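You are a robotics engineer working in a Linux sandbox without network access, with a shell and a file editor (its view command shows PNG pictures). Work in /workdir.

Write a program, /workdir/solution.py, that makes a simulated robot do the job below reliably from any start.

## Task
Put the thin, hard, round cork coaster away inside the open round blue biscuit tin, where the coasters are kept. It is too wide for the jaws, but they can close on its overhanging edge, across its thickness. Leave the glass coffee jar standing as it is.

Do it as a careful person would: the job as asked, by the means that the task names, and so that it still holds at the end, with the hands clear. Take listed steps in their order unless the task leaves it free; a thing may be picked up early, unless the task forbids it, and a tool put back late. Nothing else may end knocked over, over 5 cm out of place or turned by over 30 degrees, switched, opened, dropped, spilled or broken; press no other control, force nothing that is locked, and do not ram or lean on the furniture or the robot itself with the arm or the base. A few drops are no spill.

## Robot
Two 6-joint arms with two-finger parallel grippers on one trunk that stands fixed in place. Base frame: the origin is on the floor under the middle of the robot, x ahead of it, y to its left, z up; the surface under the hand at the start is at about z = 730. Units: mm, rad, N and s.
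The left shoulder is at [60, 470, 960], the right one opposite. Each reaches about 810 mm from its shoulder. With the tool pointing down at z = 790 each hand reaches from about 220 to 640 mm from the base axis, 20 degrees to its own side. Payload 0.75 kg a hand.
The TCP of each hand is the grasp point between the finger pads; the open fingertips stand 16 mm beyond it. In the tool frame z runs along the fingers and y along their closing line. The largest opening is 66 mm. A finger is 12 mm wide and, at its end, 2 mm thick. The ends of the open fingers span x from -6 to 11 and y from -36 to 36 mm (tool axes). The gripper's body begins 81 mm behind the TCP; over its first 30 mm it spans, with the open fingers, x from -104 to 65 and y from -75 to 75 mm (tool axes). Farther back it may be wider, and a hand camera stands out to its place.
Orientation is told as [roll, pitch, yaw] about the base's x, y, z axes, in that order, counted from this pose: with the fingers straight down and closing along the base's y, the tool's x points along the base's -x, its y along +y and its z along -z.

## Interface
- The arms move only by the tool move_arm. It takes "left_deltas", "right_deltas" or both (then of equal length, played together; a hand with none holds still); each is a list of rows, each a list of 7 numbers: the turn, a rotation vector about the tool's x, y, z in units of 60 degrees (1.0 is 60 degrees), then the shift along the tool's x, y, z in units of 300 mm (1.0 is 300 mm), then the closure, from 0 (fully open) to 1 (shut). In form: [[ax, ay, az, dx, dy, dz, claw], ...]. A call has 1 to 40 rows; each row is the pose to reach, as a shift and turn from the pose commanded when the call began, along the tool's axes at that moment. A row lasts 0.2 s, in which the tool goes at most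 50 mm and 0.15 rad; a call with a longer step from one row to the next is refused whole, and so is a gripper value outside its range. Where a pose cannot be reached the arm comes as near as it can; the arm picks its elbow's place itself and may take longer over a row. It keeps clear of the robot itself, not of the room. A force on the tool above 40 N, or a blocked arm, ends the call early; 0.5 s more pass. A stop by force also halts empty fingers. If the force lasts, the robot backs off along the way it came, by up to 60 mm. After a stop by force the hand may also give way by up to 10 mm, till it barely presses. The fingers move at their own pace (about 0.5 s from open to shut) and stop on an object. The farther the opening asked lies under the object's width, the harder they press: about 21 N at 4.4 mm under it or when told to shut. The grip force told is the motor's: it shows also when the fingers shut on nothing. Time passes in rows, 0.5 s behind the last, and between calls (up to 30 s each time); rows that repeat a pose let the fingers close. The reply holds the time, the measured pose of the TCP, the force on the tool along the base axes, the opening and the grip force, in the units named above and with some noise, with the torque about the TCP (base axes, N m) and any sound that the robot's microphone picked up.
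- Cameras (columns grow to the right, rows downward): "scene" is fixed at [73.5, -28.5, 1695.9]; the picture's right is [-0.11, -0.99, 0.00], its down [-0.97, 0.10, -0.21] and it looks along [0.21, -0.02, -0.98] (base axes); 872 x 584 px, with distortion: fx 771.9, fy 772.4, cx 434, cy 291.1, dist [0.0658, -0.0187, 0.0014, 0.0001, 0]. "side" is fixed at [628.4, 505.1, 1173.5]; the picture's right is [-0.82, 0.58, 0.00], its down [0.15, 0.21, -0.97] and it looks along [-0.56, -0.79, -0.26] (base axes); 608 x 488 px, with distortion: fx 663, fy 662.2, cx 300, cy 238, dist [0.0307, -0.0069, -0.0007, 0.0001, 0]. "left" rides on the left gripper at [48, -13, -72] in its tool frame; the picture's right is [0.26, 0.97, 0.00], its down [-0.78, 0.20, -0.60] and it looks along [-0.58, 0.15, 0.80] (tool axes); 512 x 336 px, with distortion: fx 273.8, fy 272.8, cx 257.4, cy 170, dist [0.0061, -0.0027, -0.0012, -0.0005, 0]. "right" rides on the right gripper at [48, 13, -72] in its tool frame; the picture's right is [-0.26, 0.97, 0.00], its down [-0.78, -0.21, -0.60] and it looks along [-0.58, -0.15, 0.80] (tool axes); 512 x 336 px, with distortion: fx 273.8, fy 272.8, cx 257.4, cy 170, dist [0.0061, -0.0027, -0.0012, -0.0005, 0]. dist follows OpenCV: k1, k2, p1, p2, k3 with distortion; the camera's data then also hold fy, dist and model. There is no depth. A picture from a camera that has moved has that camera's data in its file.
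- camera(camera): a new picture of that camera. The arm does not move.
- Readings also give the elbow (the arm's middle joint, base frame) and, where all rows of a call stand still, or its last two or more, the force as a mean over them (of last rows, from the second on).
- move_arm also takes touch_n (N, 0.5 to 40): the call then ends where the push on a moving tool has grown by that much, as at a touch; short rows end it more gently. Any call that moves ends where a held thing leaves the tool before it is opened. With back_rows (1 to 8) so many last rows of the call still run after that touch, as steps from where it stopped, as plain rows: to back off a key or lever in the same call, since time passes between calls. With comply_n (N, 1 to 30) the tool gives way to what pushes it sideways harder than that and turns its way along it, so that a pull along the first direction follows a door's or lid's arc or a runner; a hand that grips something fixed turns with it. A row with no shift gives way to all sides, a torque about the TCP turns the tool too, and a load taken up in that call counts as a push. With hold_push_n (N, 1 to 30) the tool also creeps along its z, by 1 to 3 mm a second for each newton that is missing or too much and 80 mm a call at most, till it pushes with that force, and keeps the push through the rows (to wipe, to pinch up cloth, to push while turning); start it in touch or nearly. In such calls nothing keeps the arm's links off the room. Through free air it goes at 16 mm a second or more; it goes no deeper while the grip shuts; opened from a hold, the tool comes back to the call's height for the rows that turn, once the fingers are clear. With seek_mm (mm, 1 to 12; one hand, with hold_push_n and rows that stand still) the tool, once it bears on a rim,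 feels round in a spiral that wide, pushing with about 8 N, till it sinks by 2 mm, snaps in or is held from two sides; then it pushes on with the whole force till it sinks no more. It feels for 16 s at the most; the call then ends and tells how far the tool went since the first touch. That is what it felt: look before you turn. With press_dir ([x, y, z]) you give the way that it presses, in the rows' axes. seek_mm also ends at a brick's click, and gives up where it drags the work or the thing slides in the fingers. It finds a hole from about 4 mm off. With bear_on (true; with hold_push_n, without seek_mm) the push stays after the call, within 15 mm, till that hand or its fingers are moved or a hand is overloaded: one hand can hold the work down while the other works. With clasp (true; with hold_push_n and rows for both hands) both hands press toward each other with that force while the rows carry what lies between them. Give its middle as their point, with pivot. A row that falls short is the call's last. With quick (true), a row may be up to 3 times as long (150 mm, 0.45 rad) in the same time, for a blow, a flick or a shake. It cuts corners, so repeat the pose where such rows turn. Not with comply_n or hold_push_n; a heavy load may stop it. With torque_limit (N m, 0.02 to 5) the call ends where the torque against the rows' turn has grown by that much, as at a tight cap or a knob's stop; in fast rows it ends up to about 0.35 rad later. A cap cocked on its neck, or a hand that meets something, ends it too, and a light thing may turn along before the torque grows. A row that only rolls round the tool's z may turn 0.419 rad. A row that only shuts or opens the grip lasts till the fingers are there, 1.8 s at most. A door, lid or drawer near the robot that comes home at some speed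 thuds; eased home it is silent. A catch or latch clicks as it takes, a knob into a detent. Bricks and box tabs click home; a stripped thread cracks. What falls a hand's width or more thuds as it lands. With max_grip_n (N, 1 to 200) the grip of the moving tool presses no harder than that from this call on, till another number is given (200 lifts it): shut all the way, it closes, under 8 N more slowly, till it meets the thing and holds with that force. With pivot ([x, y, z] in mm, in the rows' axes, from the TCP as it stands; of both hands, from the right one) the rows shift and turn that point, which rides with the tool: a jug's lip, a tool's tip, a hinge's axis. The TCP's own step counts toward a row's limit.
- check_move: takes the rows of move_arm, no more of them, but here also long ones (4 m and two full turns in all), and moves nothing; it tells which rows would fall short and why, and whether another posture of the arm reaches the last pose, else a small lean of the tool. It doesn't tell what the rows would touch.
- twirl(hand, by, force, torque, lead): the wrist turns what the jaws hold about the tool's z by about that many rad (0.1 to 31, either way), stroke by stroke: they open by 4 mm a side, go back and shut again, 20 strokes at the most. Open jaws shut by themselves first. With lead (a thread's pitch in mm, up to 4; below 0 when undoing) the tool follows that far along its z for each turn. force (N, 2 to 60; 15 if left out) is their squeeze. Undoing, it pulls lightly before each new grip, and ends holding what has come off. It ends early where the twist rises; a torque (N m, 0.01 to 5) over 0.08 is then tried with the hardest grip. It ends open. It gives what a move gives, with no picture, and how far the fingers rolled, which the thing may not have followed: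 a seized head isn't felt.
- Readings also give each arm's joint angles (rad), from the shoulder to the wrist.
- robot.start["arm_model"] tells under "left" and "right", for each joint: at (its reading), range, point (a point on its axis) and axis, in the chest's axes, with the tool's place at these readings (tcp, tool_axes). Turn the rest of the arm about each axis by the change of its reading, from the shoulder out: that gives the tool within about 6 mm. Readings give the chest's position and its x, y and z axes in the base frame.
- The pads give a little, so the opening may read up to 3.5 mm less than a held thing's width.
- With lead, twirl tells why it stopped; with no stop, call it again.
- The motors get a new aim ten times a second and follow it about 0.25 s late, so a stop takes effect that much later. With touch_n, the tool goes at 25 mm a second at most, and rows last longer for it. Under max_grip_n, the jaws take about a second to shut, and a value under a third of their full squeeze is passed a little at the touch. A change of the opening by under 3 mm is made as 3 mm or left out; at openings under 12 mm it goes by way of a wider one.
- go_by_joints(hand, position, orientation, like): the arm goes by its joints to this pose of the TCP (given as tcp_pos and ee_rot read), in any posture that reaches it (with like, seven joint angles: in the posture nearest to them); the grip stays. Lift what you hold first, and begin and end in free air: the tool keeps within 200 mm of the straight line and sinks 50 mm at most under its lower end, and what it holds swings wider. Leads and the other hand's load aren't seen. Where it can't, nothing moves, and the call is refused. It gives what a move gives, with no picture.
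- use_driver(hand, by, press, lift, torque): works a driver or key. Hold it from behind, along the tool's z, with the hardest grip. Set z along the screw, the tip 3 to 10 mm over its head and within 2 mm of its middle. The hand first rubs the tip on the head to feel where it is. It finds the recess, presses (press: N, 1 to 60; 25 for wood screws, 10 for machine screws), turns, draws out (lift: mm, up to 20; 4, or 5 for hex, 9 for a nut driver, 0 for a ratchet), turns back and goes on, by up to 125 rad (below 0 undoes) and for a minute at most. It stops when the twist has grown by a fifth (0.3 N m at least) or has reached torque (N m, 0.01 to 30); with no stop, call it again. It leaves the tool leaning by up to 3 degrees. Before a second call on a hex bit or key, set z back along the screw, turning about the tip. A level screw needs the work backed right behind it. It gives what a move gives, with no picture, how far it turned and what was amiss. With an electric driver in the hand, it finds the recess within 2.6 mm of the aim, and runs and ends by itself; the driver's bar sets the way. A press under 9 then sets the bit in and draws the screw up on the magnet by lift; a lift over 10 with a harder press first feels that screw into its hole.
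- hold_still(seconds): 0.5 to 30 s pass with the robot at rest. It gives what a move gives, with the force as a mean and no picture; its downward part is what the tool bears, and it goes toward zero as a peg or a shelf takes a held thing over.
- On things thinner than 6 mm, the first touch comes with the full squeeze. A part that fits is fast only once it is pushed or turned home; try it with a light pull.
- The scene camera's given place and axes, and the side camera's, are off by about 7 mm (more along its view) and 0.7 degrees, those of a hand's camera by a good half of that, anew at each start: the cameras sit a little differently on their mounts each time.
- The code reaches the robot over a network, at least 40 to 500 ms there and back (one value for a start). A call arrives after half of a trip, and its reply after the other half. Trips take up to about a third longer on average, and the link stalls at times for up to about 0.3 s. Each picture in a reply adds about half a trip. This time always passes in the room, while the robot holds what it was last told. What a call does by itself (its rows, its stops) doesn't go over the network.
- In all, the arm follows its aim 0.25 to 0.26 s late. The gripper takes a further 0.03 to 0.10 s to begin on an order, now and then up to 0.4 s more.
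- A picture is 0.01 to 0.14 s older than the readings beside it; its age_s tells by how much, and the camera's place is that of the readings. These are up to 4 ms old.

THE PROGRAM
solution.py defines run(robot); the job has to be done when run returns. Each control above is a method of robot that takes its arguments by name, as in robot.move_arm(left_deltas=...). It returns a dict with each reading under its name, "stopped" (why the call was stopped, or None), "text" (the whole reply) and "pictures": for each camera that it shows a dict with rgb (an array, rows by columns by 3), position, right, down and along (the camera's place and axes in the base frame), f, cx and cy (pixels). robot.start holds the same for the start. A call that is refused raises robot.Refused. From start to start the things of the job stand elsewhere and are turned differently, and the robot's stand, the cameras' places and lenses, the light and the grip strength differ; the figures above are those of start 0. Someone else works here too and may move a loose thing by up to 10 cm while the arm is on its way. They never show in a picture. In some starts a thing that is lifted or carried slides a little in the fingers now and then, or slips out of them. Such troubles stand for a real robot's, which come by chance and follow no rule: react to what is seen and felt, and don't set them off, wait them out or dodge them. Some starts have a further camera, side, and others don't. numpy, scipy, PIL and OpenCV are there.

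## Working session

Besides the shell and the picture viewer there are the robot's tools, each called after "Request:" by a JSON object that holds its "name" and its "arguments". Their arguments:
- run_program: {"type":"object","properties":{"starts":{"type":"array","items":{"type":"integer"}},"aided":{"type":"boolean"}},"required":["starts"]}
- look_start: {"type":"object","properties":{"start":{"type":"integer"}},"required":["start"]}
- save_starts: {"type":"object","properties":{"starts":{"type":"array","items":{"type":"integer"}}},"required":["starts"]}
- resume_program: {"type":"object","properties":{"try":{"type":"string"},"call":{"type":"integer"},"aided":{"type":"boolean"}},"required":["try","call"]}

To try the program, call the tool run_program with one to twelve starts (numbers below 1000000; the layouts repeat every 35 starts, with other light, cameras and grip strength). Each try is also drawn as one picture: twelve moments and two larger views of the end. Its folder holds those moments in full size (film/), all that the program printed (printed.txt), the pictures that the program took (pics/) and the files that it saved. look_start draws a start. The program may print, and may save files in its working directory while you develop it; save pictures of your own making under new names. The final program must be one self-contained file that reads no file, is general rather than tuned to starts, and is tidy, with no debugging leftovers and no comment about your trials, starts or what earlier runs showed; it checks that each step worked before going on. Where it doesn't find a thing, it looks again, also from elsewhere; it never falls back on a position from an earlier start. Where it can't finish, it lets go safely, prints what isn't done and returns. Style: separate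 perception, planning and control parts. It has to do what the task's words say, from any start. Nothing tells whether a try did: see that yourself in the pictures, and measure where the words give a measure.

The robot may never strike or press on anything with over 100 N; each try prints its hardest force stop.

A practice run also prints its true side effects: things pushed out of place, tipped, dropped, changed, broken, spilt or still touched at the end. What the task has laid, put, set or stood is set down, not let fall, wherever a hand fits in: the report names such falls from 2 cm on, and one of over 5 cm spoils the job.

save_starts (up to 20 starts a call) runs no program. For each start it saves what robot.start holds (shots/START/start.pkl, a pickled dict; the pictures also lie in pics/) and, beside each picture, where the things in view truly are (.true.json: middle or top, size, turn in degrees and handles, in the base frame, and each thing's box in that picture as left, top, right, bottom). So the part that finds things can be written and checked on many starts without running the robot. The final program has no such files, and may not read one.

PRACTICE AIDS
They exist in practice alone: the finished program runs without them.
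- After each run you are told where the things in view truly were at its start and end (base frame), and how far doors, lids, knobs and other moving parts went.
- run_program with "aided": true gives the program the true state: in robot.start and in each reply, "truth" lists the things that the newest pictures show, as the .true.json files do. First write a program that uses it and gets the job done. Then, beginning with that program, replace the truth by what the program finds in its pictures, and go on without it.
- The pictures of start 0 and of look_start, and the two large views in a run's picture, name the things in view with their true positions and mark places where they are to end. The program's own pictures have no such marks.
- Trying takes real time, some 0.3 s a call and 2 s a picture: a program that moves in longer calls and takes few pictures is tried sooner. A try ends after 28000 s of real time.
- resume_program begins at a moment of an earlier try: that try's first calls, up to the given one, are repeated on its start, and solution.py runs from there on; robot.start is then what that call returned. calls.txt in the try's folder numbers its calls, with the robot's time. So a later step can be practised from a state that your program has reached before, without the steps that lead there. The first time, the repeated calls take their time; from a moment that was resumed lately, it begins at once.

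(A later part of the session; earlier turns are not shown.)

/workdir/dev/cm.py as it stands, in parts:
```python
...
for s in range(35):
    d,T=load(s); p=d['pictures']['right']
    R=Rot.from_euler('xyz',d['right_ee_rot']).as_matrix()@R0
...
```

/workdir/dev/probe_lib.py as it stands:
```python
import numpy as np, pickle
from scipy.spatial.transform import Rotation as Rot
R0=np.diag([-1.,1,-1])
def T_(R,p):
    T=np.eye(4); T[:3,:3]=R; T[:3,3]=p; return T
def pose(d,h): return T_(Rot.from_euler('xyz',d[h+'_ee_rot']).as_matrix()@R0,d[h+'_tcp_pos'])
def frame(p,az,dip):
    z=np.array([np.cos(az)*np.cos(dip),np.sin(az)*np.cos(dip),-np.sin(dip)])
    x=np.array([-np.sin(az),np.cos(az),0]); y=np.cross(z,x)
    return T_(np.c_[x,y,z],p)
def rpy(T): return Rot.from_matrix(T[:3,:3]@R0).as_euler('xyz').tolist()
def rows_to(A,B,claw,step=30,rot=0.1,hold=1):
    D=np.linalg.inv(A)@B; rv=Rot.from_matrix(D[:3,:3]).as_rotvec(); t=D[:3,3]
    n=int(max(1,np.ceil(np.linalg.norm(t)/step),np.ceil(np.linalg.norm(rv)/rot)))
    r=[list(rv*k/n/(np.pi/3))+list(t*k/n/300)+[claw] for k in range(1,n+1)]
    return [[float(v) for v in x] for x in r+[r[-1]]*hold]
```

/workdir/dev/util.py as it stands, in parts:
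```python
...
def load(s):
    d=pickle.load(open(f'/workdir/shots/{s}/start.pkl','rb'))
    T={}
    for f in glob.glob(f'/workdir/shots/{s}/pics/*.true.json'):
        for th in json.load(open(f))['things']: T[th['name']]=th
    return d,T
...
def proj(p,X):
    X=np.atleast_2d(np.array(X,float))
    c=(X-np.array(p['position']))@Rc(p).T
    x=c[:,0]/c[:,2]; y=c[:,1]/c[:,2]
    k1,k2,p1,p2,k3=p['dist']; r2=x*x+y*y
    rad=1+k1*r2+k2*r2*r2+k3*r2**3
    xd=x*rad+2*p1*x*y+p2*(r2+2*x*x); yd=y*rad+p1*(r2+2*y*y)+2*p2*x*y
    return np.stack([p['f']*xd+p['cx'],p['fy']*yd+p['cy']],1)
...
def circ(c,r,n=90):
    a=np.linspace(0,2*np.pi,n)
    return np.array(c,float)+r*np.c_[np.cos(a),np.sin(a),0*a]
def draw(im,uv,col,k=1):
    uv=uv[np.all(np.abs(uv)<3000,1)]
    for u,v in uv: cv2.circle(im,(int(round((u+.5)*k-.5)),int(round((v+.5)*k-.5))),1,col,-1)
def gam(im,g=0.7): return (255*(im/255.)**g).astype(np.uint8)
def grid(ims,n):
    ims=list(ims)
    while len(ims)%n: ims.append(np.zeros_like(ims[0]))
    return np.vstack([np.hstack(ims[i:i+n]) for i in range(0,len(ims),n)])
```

View /workdir/viz/a.png

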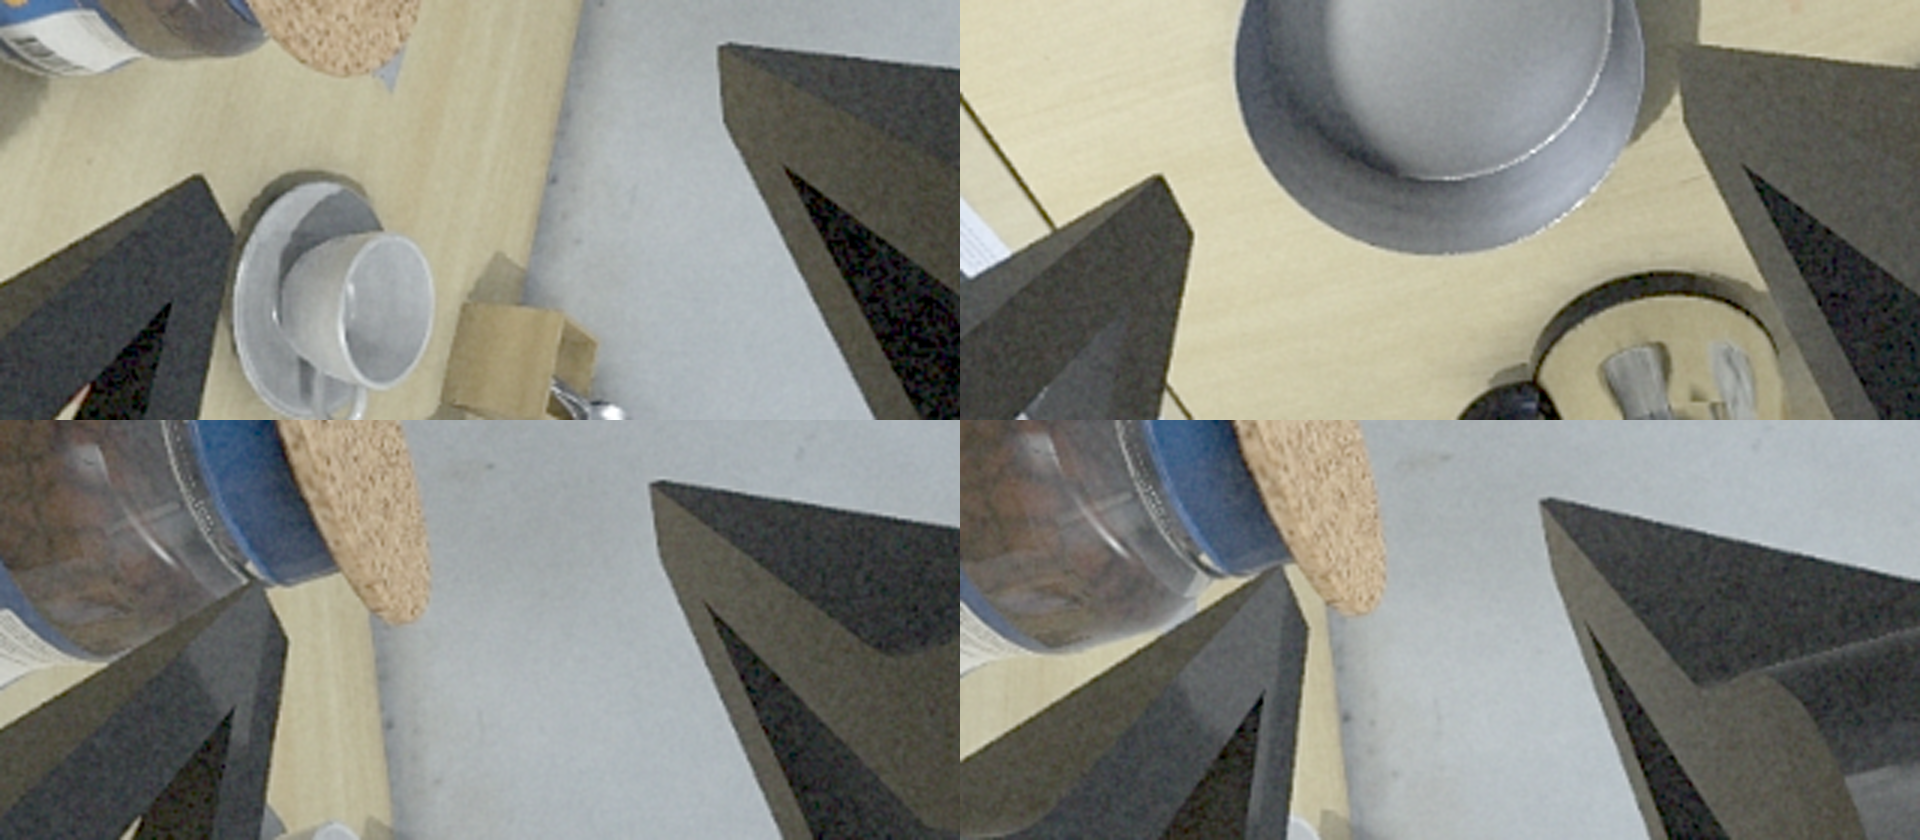

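View /workdir/viz/b.png

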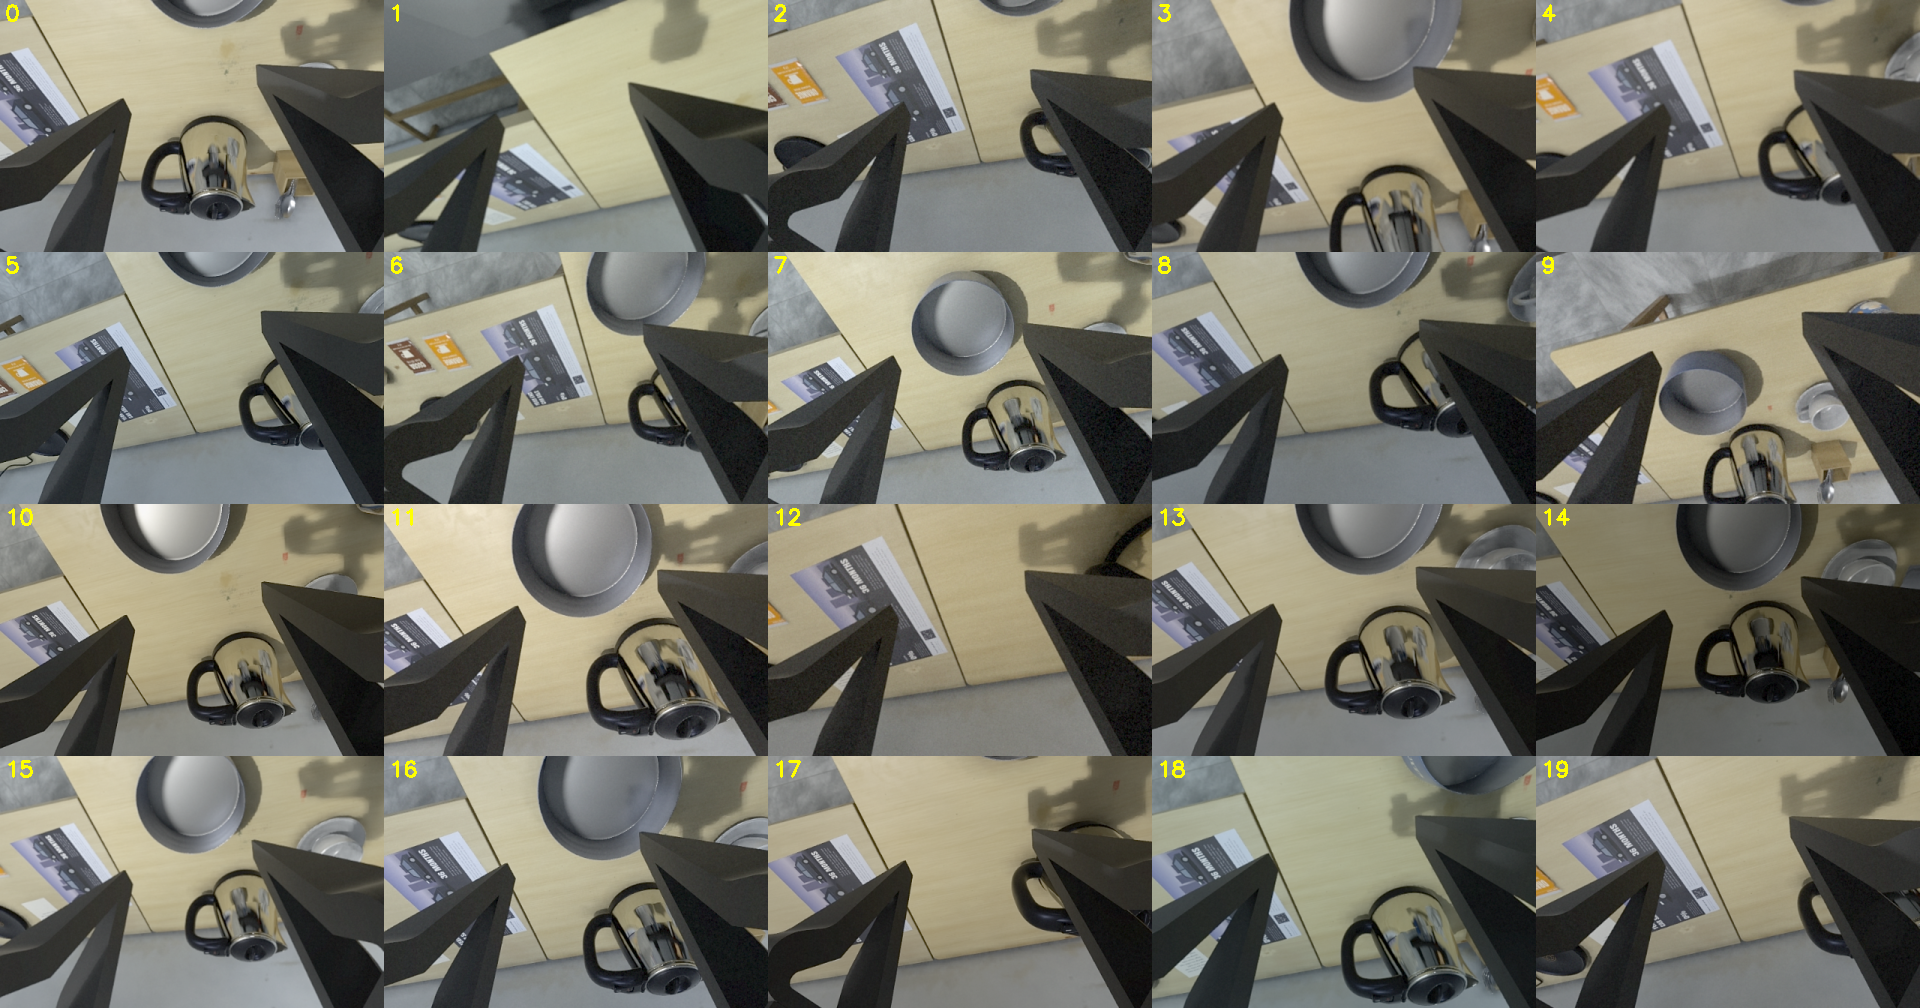

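```bash
cd /workdir/dev; cat > fingerfit.py <<'EOF'
from util import *
from probe_lib import *
from scipy.optimize import least_squares
from scipy.ndimage import map_coordinates, gaussian_filter
CP=np.array([48.2,12.7,-72.1]); r=np.array([-0.2565,0.9665,0]); a=np.array([-0.577,-0.153,0.802]); r/=np.linalg.norm(r); a-=r*(a@r); a/=np.linalg.norm(a)
CR=np.array([r,np.cross(a,r),a])
K=dict(f=273.8,fy=272.8,cx=257.4,cy=170.0,dist=[0.0061,-0.0027,-0.0012,-0.0005,0])
def cam(c):
    R=CR@Rot.from_rotvec(c[3:6]).as_matrix().T
    return dict(K,position=CP+c[:3],right=R[0],down=R[1],along=R[2])
# m: xa, ya, xc, yc, ztip, A2x, A2y, C2x, C2y, yb
def segs(m,w):
    out=[]
    for s in(-1,1):
        P=lambda x,dy,z: np.array([x,s*(w/2+dy),z])
        A=P(m[0],m[1],m[4]); B=P(m[0],m[9],m[4]); C=P(m[2],m[3],m[4]); A2=P(m[5],m[6],m[4]-26); C2=P(m[7],m[8],m[4]-26)
        out+= [(A2,A,s,14),(B,C,s,6),(C,C2,s,14)]
    return out
def samples(m,w,c):
    p=cam(c); U=[];N=[]
    for P,Q,s,n in segs(m,w):
        t=np.linspace(0.15 if n<10 else 0.05,0.85 if n<10 else 0.95,n)[:,None]; X=P+(Q-P)*t
        u=proj(p,X); d=proj(p,X+(Q-P)*1e-3)-u; d/=np.linalg.norm(d,axis=1,keepdims=True)
        U.append(u); N.append(np.c_[d[:,1],-d[:,0]]*(-s))
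    return np.vstack(U),np.vstack(N)
def S(im,u): return map_coordinates(im,[u[...,1],u[...,0]],order=1,mode='nearest')
def coarse(g,m,w):
    best=(-1,None)
    for dx in np.arange(-10,10.1,1.25):
      for dy in np.arange(-8,8.1,1.):
        for dz in np.arange(-12,12.1,2):
            c=np.r_[CR.T@[dy,dx,dz],0,0,0]; U,N=samples(m,w,c)
            sc=np.clip(S(g,U+3*N)-S(g,U-3*N),-0.2,0.7).mean()
            if sc>best[0]: best=(sc,c)
    return best
def meas(g,U,N,reach):
    t=np.arange(-reach,reach+.01,0.25); pr=S(g,U[:,None]+N[:,None]*t[None,:,None])
    d=pr[:,8:]-pr[:,:-8]; tt=(t[8:]+t[:-8])/2; i=d.argmax(1); 
    w=np.clip(d-0.6*d.max(1,keepdims=True),0,None)*(np.abs(tt[None]-tt[i][:,None])<2.1)
    off=(w*tt).sum(1)/(w.sum(1)+1e-9)
    return U+N*off[:,None], d.max(1)
if __name__=='__main__':
    m=np.array([8.5,2,-3.5,0,16,15,13,-10,1,0])
    data=[]
    L=pickle.load(open('../runs/003_start7/log.pkl','rb'))
    for tag,w in [('A right',66),('claw0.25 right',50),('claw0.5 right',33.1),('claw0.75 right',15.8)]:
        data.append((7,[d for t,d in L if t==tag][0]['pictures']['right']['rgb'],w))
    for s in [0,1,3,7,9,10,11,13,14,15,16,20,21,22,25,28,33,34]:
        d,T=load(s); data.append((s,d['pictures']['right']['rgb'],66))
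    ids=sorted(set(x[0] for x in data)); C={}
    G=[gaussian_filter(x[1].astype(float).mean(2),0.7) for x in data]
    for (s,rgb,w),g in zip(data,G):
        if s not in C: sc,C[s]=coarse(np.log(g+8),m,w); print(s,sc,C[s],flush=True)
    for reach in (12,8,5,4,3):
        M=[]
        for (s,rgb,w),g in zip(data,G):
            U,N=samples(m,w,C[s]); E,st=meas(g,U,N,reach); M.append((E,(st>8)*1.0))
        def res(v):
            mm=v[:10]; out=[]
            for (s,rgb,w),(E,ok) in zip(data,M):
                U,N=samples(mm,w,v[10+6*ids.index(s):][:6]); out.append(((E-U)*N).sum(1)*ok/0.3)
            cc=v[10:].reshape(-1,6)
            return np.concatenate(out+[(cc[:,:3]/4).ravel(),(cc[:,3:]/0.005).ravel(),[(mm[9]-mm[3])*20,(mm[4]-16)*20]])
        v=np.r_[m,np.concatenate([C[s] for s in ids])]
        o=least_squares(res,v,loss='soft_l1',f_scale=2,max_nfev=12); m=o.x[:10]
        for i,s in enumerate(ids): C[s]=o.x[10+6*i:][:6]
        print(reach,np.round(m,2),np.median(np.abs(o.fun))*0.3,flush=True)
    for s in ids: print(s,np.round(C[s][:3],1),np.round(CR@C[s][:3],1),np.round(np.degrees(C[s][3:]),2))
    print('mean',np.mean([C[s] for s in ids],0))
    ims=[]
    for (s,rgb,w) in data[:12]:
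        im=cv2.resize(gam(rgb[:,:,::-1].copy(),0.6),None,fx=2,fy=2); U,N=samples(m,w,C[s]); draw(im,U,(0,255,0),2); ims.append(im[120:480,180:900])
    cv2.imwrite('../viz/a.png',grid(ims,3))
EOF
time python3 fingerfit.py
```

```text
7 0.6710403733195188 [ 3.0210681   1.83637994 -2.46238832  0.          0.          0.        ]
0 0.6305996289103453 [-1.22569062  0.70933017 -0.74634659  0.          0.          0.        ]
1 0.6401190945381171 [2.86530142 8.00274243 6.08244699 0.         0.         0.        ]
3 0.6264671343136925 [-1.33921977 -0.35541632  3.9550815   0.          0.          0.        ]
9 0.5716975539581416 [-6.21252956 -0.61412994 10.37255132  0.          0.          0.        ]
10 0.6692356880370112 [4.13322956 0.06230329 2.98538635 0.         0.         0.        ]
11 0.611279342035851 [ 0.12835512 -5.13902034  1.60436745  0.          0.          0.        ]
13 0.6078672241773522 [-3.46259912 -0.91894121  4.81310236  0.          0.          0.        ]
14 0.6465646969487836 [ 2.45138123 -1.41866033  1.49269318  0.          0.          0.        ]
15 0.6332370288042324 [ 7.79547544  4.13807961 -1.08136942  0.          0.          0.        ]
16 0.5547752928067881 [2.39451702 2.7047161  2.23903977 0.         0.         0.        ]
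20 0.62280541593783 [-2.30839942 -0.61262747  3.20873491  0.          0.          0.        ]
21 0.6557187170282313 [-1.9383593  -0.51442231 -1.49269318  0.          0.          0.        ]
22 0.6128141424714743 [-1.13957302  2.8014188   4.70142809  0.          0.          0.        ]
25 0.6088791975800969 [-3.19146146  1.22225001  7.910163    0.          0.          0.        ]
28 0.6319806386721515 [-1.01121789 -2.33760154  6.30579554  0.          0.          0.        ]
33 0.6220934917036848 [ 2.06651514  4.68690132 -0.11167428  0.          0.          0.        ]
34 0.5156423323174346 [-6.21252956 -0.61412994 10.37255132  0.          0.          0.        ]
12 [ 8.54  2.02 -3.36  0.09 15.96 14.59 12.89 -9.85  1.37 -0.19] 0.6853857692982656
8 [ 8.04  1.91 -2.61 -0.39 16.67 13.55 12.65 -9.93  1.92 -1.87] 0.36177430008974565
5 [  7.81   2.34  -1.88  -0.1   16.33  13.28  13.49 -11.38   2.63  -0.14] 0.08226135021929228
4 [ 8.030e+00  2.300e+00 -1.700e+00 -1.000e-02  1.600e+01  1.351e+01
  1.318e+01 -1.102e+01  2.600e+00  1.000e-02] 0.0840377312823561
3 [  8.04   2.26  -1.68  -0.02  16.    13.53  13.1  -10.97   2.58   0.02] 0.07826432333637696
0 [-0.9  0.8 -4.6] [ 1.   3.2 -3.3] [-0.23  0.09 -0.15]
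1 [4.7 7.7 0.9] [ 6.2 -5.7 -3.2] [-0.19 -0.31 -0.29]
3 [-0.9  0.7  0.8] [0.9 0.  1.1] [ 0.1  -0.19  0.36]
7 [ 3.   1.7 -5.3] [ 0.9  0.5 -6.2] [-0.23 -0.12  0.  ]
9 [-5.7 -0.6  5.7] [0.9 1.1 7.9] [-0.11 -0.04  0.28]
10 [3.9 0.4 0.3] [-0.6 -3.3 -2.1] [-0.13  0.11  0.1 ]
11 [-0.3 -4.6 -0. ] [-4.4  1.2  0.9] [0.06 0.24 0.44]
13 [-3.3 -1.   1.7] [-0.1  1.8  3.5] [-0.3   0.11  0.19]
14 [ 2.5 -1.1 -0.4] [-1.7 -1.4 -1.6] [ 0.19 -0.13  0.02]
15 [ 7.8  4.3 -3.5] [ 2.2 -4.8 -8. ] [ 0.11  0.12 -0.14]
16 [ 3.5  3.  -1.9] [ 2.  -2.2 -4. ] [ 0.38 -0.09 -0.3 ]
20 [-2.2 -0.6  0.4] [-0.1  1.6  1.7] [-0.2   0.34  0.14]
21 [-2.1 -0.  -3.6] [ 0.5  3.8 -1.6] [ 0.15 -0.11  0.06]
22 [-0.6  3.7  1.9] [ 3.7 -1.4  1.3] [ 0.01 -0.01  0.06]
25 [-3.6  1.7  4.3] [ 2.6 -0.2  5.3] [-0.07  0.03  0.16]
28 [-0.8 -1.1  1.4] [-0.9  0.   1.7] [-0.2   0.16  0.36]
33 [ 2.3  5.  -4.1] [ 4.2 -0.4 -5.4] [-0.02  0.07  0.05]
34 [-6.7 -0.5  8.7] [ 1.3  0.1 10.9] [0.19 0.06 0.31]
mean [ 3.36442735e-02  1.08204953e+00  1.49150947e-01 -4.68833717e-04
  3.28522359e-04  1.61165335e-03]
real	1m12.716s
user	1m15.768s
sys	0m0.254s
```

View /workdir/viz/a.png

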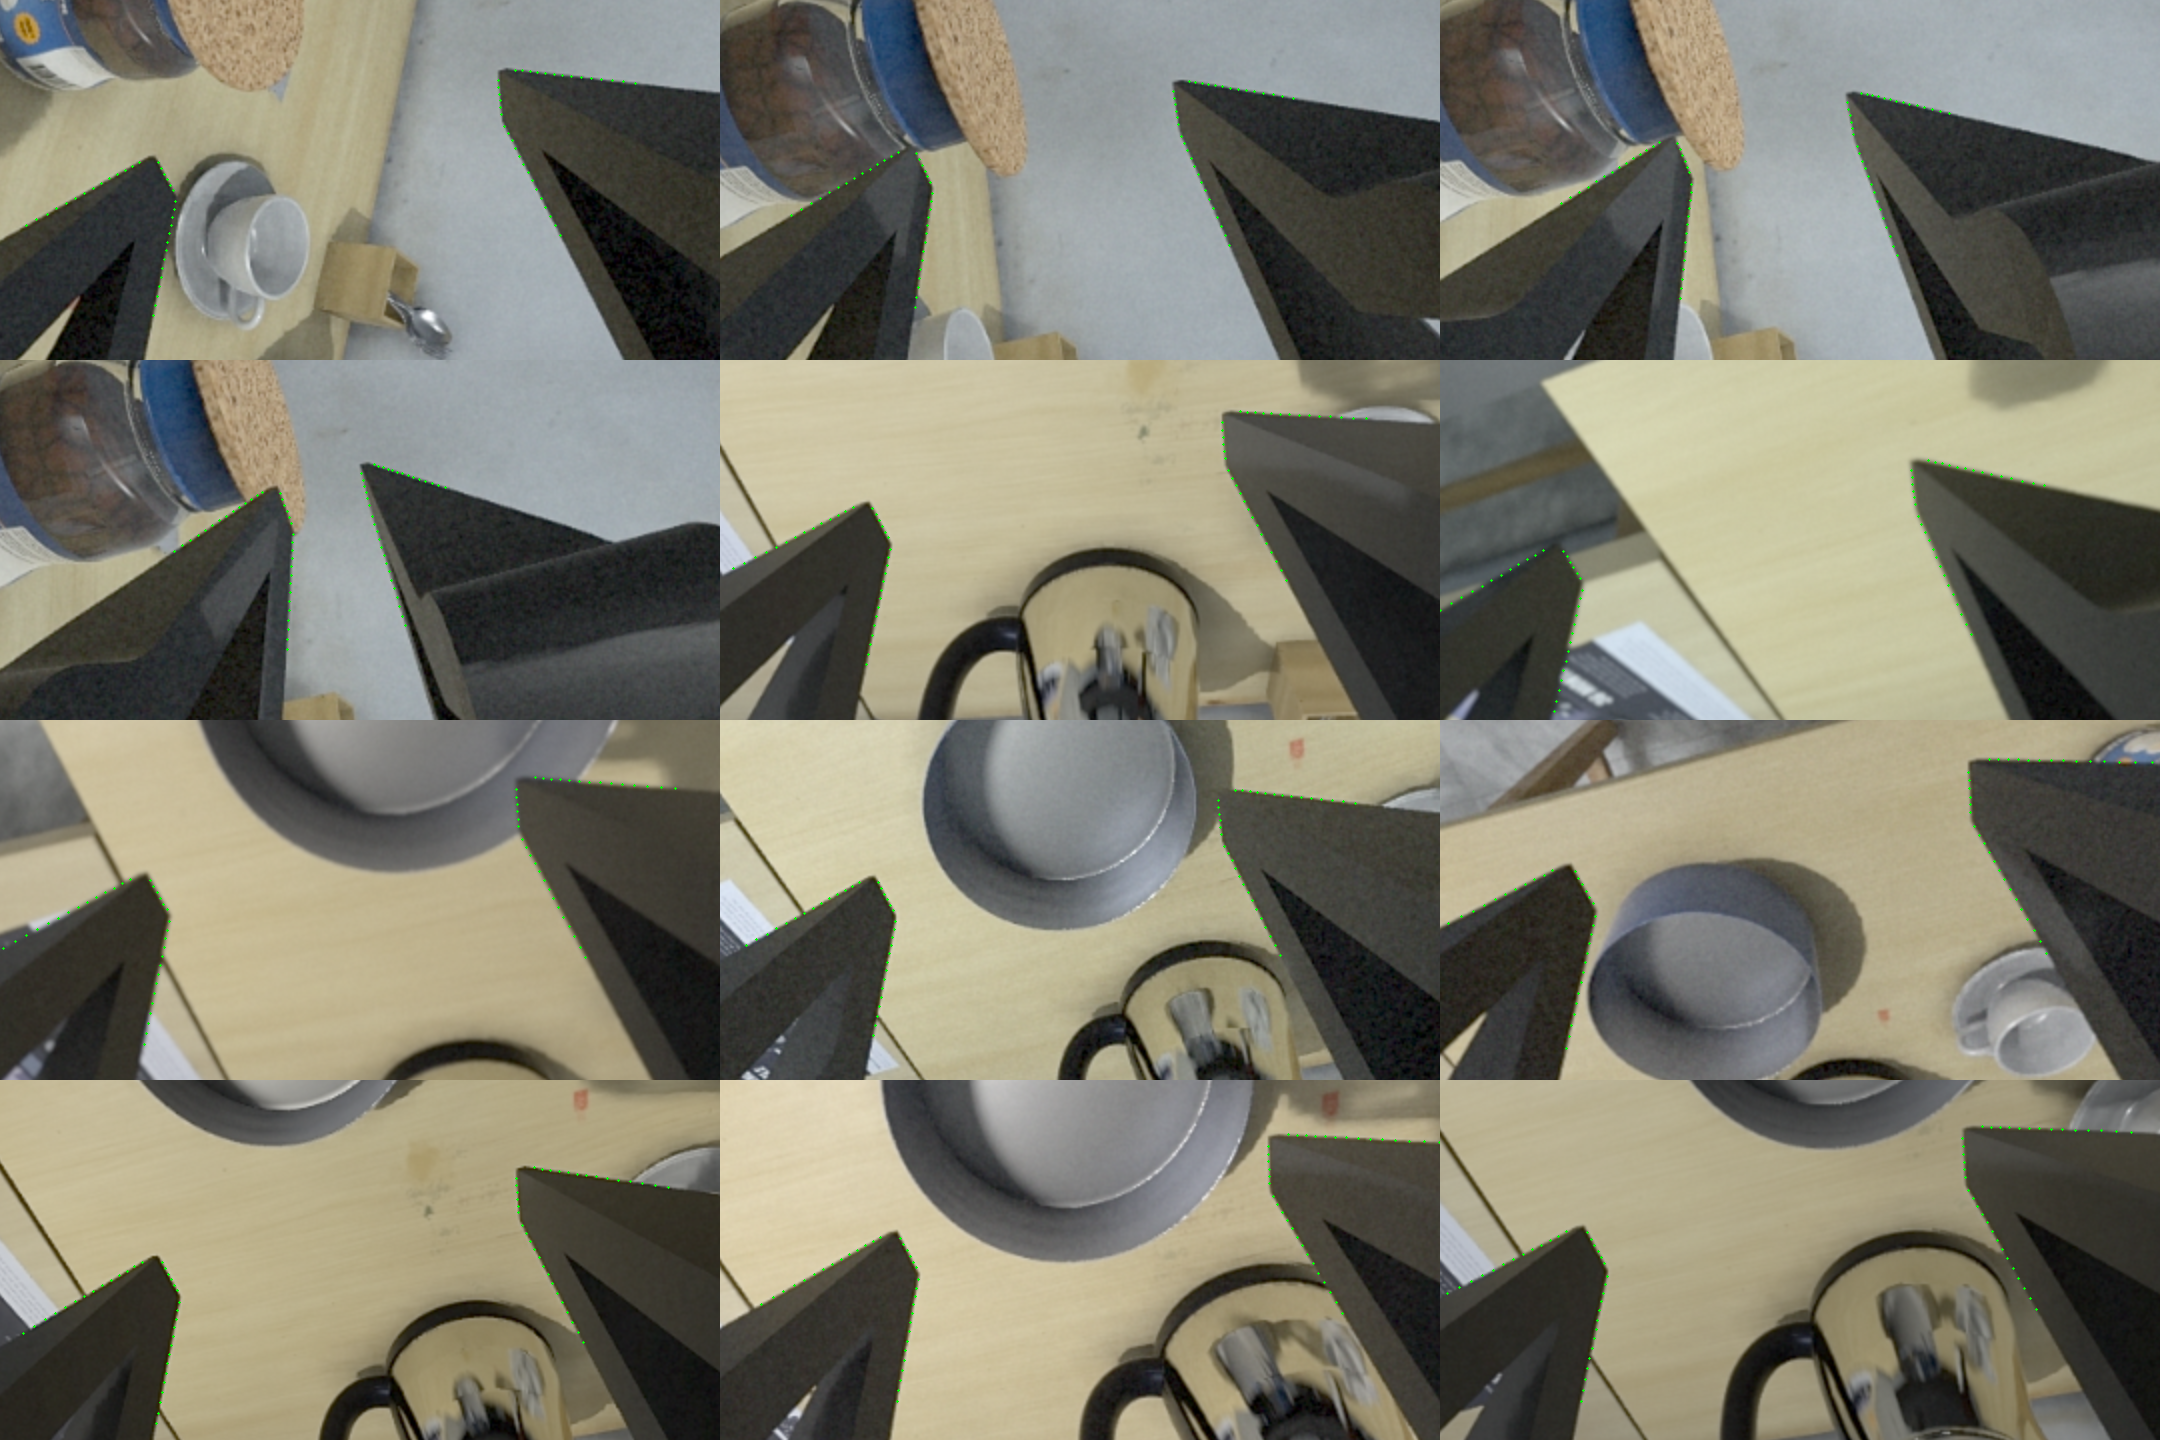

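```bash
cd /workdir/dev; python3 - <<'EOF'
from util import *
from scipy.ndimage import map_coordinates
def feats(rgb):
    f=cv2.GaussianBlur(rgb.astype(np.float32),(0,0),1.2)+10
    L=np.log(f); return L[...,0]-L[...,1], L[...,1]-L[...,2], L.mean(2)
for s in range(35):
    d,T=load(s); p=d['pictures']['scene']; rg,gb,l=feats(p['rgb'])
    c=np.array(T['coaster']['centre']); t=np.array(T['biscuit tin']['centre'])
    def med(X):
        u=proj(p,X); return [round(float(np.median(map_coordinates(a,u[:,::-1].T,order=1,mode='nearest'))),2) for a in (rg,gb,l)]
    print(s,'cork',med(circ(c,20)),'table',med(circ([t[0],t[1],730],150)[:25]),'tin',med(circ([t[0],t[1],815],70)))
ims=[]
for s in (0,1,4,6,15,25):
    d,T=load(s); rg,gb,l=feats(d['pictures']['scene']['rgb'])
    ims.append(cv2.resize(np.clip((rg+0.1)*450,0,255).astype(np.uint8),(580,390)))
for s in (0,1,4,6,15,25):
    d,T=load(s); rg,gb,l=feats(d['pictures']['scene']['rgb'])
    ims.append(cv2.resize(np.clip((gb+0.3)*300,0,255).astype(np.uint8),(580,390)))
for n in (5,9,30):
    rg,gb,l=feats(cv2.imread(f'../runs/003_start7/pics/{n:03d}_right.png')[:,:,::-1])
    ims.append(cv2.resize(np.clip((rg+0.1)*450,0,255).astype(np.uint8),(580,390)))
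cv2.imwrite('../viz/a.png',grid(ims,3))
EOF
```

```text
0 cork [0.33, 0.39, 4.59] table [0.17, 0.35, 4.75] tin [0.09, 0.02, 4.59]
1 cork [0.21, 0.33, 4.67] table [0.06, 0.28, 4.81] tin [-0.04, -0.02, 4.56]
2 cork [0.23, 0.32, 4.63] table [0.07, 0.27, 4.8] tin [-0.01, -0.01, 5.01]
3 cork [0.21, 0.33, 4.59] table [0.03, 0.24, 3.97] tin [-0.05, -0.04, 4.23]
4 cork [0.23, 0.35, 4.57] table [0.07, 0.27, 4.17] tin [-0.0, 0.01, 5.21]
5 cork [0.13, 0.17, 4.01] table [0.03, 0.21, 4.93] tin [-0.03, -0.04, 4.84]
6 cork [0.21, 0.37, 4.72] table [0.05, 0.29, 4.94] tin [-0.03, 0.02, 5.27]
7 cork [0.21, 0.36, 4.61] table [0.05, 0.27, 4.84] tin [0.0, 0.0, 5.52]
8 cork [0.18, 0.31, 4.68] table [0.03, 0.27, 4.83] tin [-0.07, -0.05, 4.64]
9 cork [0.25, 0.34, 4.78] table [0.09, 0.28, 4.29] tin [0.01, -0.0, 4.74]
10 cork [0.22, 0.39, 4.67] table [0.06, 0.34, 4.72] tin [-0.03, 0.02, 4.29]
11 cork [0.21, 0.34, 4.81] table [0.04, 0.25, 4.2] tin [-0.05, -0.04, 4.47]
12 cork [0.22, 0.39, 4.62] table [0.06, 0.33, 4.76] tin [-0.04, 0.02, 4.14]
13 cork [0.26, 0.37, 4.66] table [0.1, 0.31, 4.5] tin [0.01, 0.0, 4.21]
14 cork [0.21, 0.38, 4.66] table [0.06, 0.32, 4.56] tin [-0.04, 0.03, 4.49]
15 cork [0.19, 0.34, 4.63] table [0.04, 0.3, 4.9] tin [-0.04, 0.01, 4.85]
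16 cork [0.2, 0.32, 4.72] table [0.04, 0.26, 4.72] tin [-0.04, -0.01, 4.89]
17 cork [0.27, 0.37, 4.29] table [0.11, 0.32, 4.81] tin [0.03, 0.03, 4.38]
18 cork [0.2, 0.36, 4.57] table [0.05, 0.28, 4.15] tin [-0.07, -0.03, 3.91]
19 cork [0.23, 0.35, 4.63] table [0.06, 0.27, 3.9] tin [-0.03, -0.02, 3.93]
20 cork [0.19, 0.3, 4.48] table [0.04, 0.26, 4.77] tin [-0.07, -0.07, 4.32]
21 cork [0.21, 0.34, 4.56] table [0.05, 0.28, 4.46] tin [-0.03, -0.01, 4.37]
22 cork [0.19, 0.33, 4.29] table [0.04, 0.25, 4.93] tin [-0.02, -0.01, 5.46]
23 cork [0.19, 0.32, 4.63] table [0.04, 0.26, 4.88] tin [-0.06, -0.06, 4.54]
24 cork [0.22, 0.33, 4.6] table [0.07, 0.28, 4.74] tin [-0.02, -0.03, 4.31]
25 cork [0.21, 0.34, 4.08] table [0.07, 0.29, 4.82] tin [-0.02, -0.01, 4.9]
26 cork [0.15, 0.31, 4.8] table [0.0, 0.23, 4.99] tin [-0.05, -0.02, 5.45]
27 cork [0.18, 0.31, 4.8] table [0.0, 0.23, 5.04] tin [-0.07, -0.05, 4.22]
28 cork [0.21, 0.34, 4.7] table [0.05, 0.27, 4.55] tin [-0.05, -0.04, 4.29]
29 cork [0.25, 0.35, 4.62] table [0.06, 0.25, 3.88] tin [-0.0, -0.01, 4.44]
30 cork [0.21, 0.33, 4.66] table [0.03, 0.25, 3.99] tin [-0.05, -0.03, 4.32]
31 cork [0.2, 0.36, 4.65] table [0.04, 0.3, 4.78] tin [-0.05, -0.02, 4.18]
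32 cork [0.33, 0.4, 4.62] table [0.18, 0.34, 4.79] tin [0.09, 0.06, 4.98]
33 cork [0.2, 0.31, 4.72] table [0.04, 0.25, 4.71] tin [-0.05, -0.06, 4.58]
34 cork [0.24, 0.35, 4.72] table [0.09, 0.29, 4.71] tin [-0.02, -0.03, 4.6]
```

View /workdir/viz/a.png

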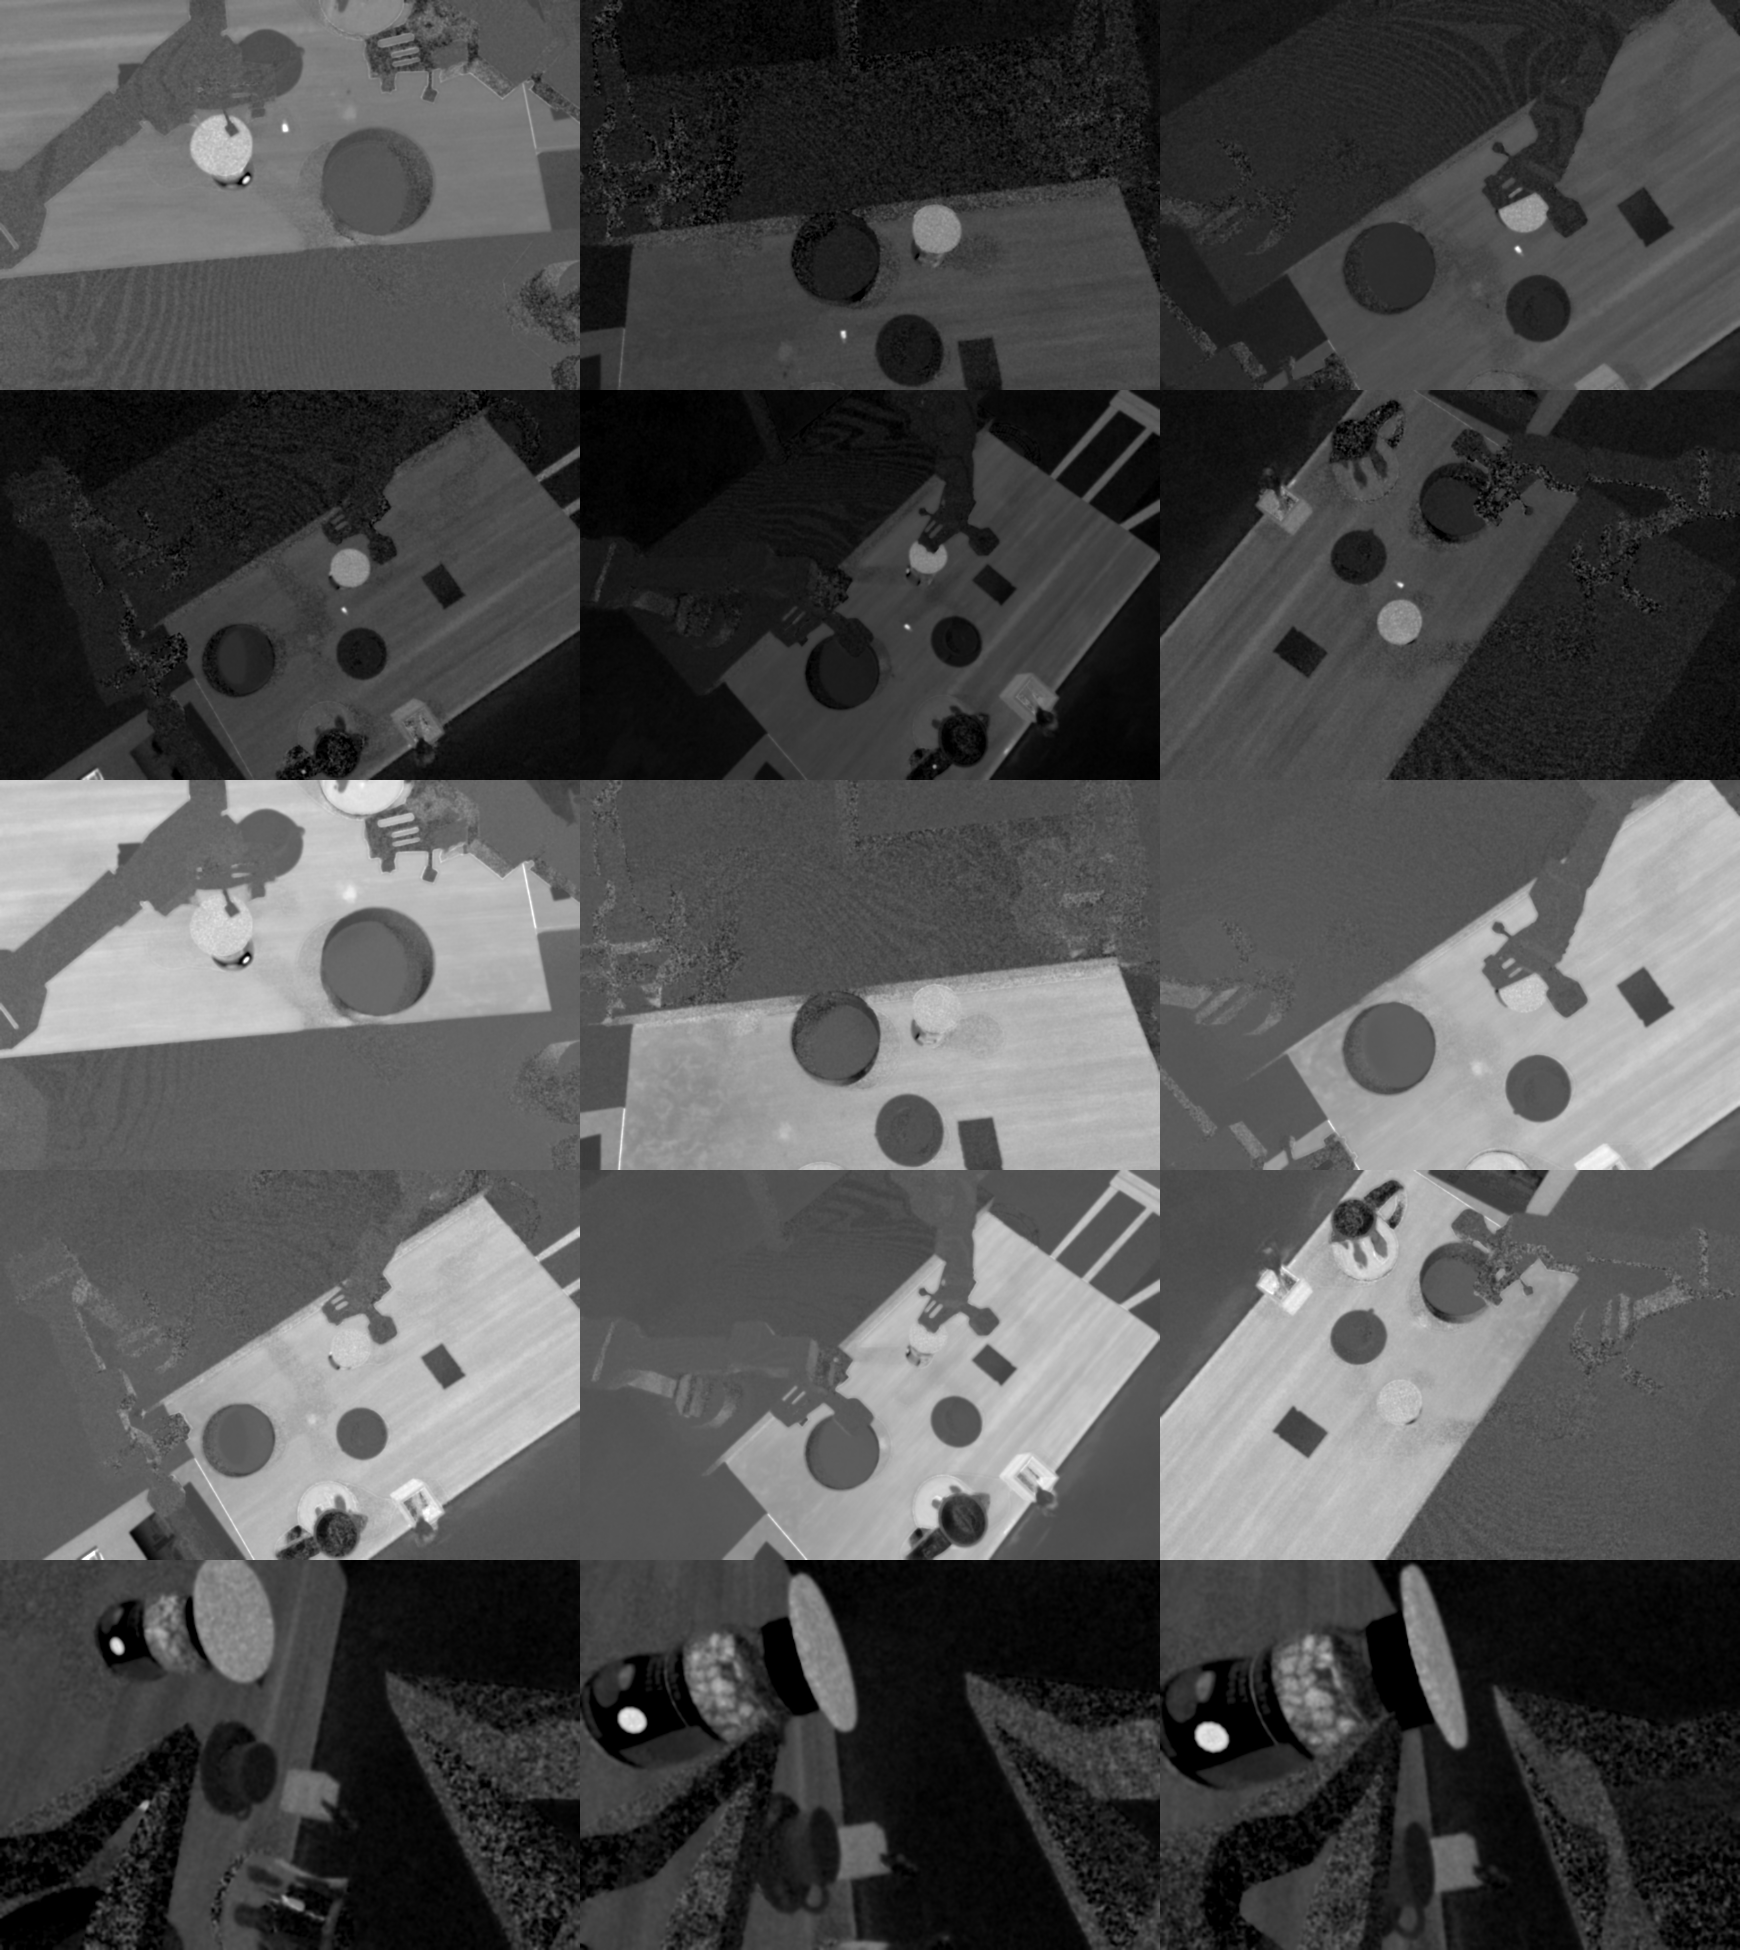

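```bash
cd /workdir; cat > dev/probe2.py <<'EOF'
import numpy as np, pickle
from scipy.spatial.transform import Rotation as Rot
R0=np.diag([-1.,1,-1]); SH=np.array([60.,-470])
def T_(R,p):
    T=np.eye(4); T[:3,:3]=R; T[:3,3]=p; return T
def pose(d,h): return T_(Rot.from_euler('xyz',d[h+'_ee_rot']).as_matrix()@R0,d[h+'_tcp_pos'])
def frame(q):
    p=q[:3]; dip=q[3]; az=np.arctan2(p[1]-SH[1],p[0]-SH[0])
    z=np.array([np.cos(az)*np.cos(dip),np.sin(az)*np.cos(dip),-np.sin(dip)])
    x=np.array([-np.sin(az),np.cos(az),0]); y=np.cross(z,x)
    return T_(np.c_[x,y,z],p)
def rpy(T): return Rot.from_matrix(T[:3,:3]@R0).as_euler('xyz').tolist()
def row(A,B,claw):
    D=np.linalg.inv(A)@B
    return [float(v) for v in [*(Rot.from_matrix(D[:3,:3]).as_rotvec()/(np.pi/3)),*(D[:3,3]/300),claw]]
LOG=[]
def run(robot):
    s=robot.start
    tr={t['name']:t for t in s['truth']}
    c=np.array(tr['coaster']['centre']); t=np.array(tr['biscuit tin']['centre']); t[2]=0
    LOG.append(dict(tag='start',d=s))
    st={}
    def go(tag,q,claw,pics=('right',),step=30):
        q=np.array(q,float); q0=st['q']; n=int(max(1,np.ceil(np.linalg.norm(q[:3]-q0[:3])/step),np.ceil(abs(q[3]-q0[3])/0.1)))
        rows=[row(frame(q0),frame(q0+(q-q0)*k/n),claw) for k in range(1,n+1)]
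        d=robot.move_arm(right_deltas=rows+rows[-1:]); st['q']=q
        e=dict(tag=tag,q=q,d=d,pics={})
        for cam in pics:
            r=robot.camera(camera=cam); e['pics'][cam]=r['pictures'][cam]; e['truth']=r['truth']
        LOG.append(e)
        print(tag,d['stopped'],np.round(np.array(d['right_tcp_pos'])-q[:3],1),np.round(np.degrees(Rot.from_matrix(frame(q)[:3,:3].T@pose(d,'right')[:3,:3]).as_rotvec()),1),d['right_ft_force'],d['right_joint angles'][4:6])
    try:
        L=pose(s,'left'); L2=L.copy(); L2[:3,3]=[300,430,1050]
        robot.move_arm(left_deltas=[row(L,T_(L[:3,:3],L[:3,3]+(L2[:3,3]-L[:3,3])*k/12),0) for k in range(1,13)])
        q=np.array([330,-560,1060,np.pi/2]); A=frame(q)
        robot.go_by_joints(hand='right',position=q[:3].tolist(),orientation=rpy(A)); st['q']=q
        go('park',q,0,('scene','right'))
        u=np.r_[c[:2]-SH,0]; u/=np.linalg.norm(u); Z=np.array([0,0,1.]); D=np.radians
        go('V1',[*(c-u*130+Z*115),D(35)],0,('right','scene'))
        go('V2',[*(c-u*125+Z*50),D(10)],0.25)
        go('V3',[*(c-u*95+Z*25),D(10)],0.25,step=15)
        go('V3b',[*(c-u*92+Z*25),D(10)],0.25,pics=())
        go('V3c',[*(c-u*92+Z*22),D(10)],0.25,pics=())
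        go('V3d',[*(c-u*95+Z*22),D(10)],0.25,pics=())
        go('V3e',[*(c-u*95+Z*25),D(10)],0.25)
        go('up',[*(c-u*130+Z*90),D(10)],0.9,pics=())
        u=np.r_[t[:2]-SH,0]; u/=np.linalg.norm(u); x=np.cross(Z,u)
        go('W1',[*(t+u*0+x*70+Z*1020),D(75)],0.9)
        go('W2',[*(t+u*20+Z*1020),D(75)],0.9)
        go('W3',[*(t+u*20+Z*950),D(75)],0.9)
        go('W4',[*(t+u*20+Z*890),D(75)],0.9)
        go('W5',[*(t+u*20+Z*840),D(75)],0.9)
    finally:
        pickle.dump(LOG,open('log.pkl','wb'))
EOF
cp dev/probe2.py solution.py
```

```text
(no output)
```

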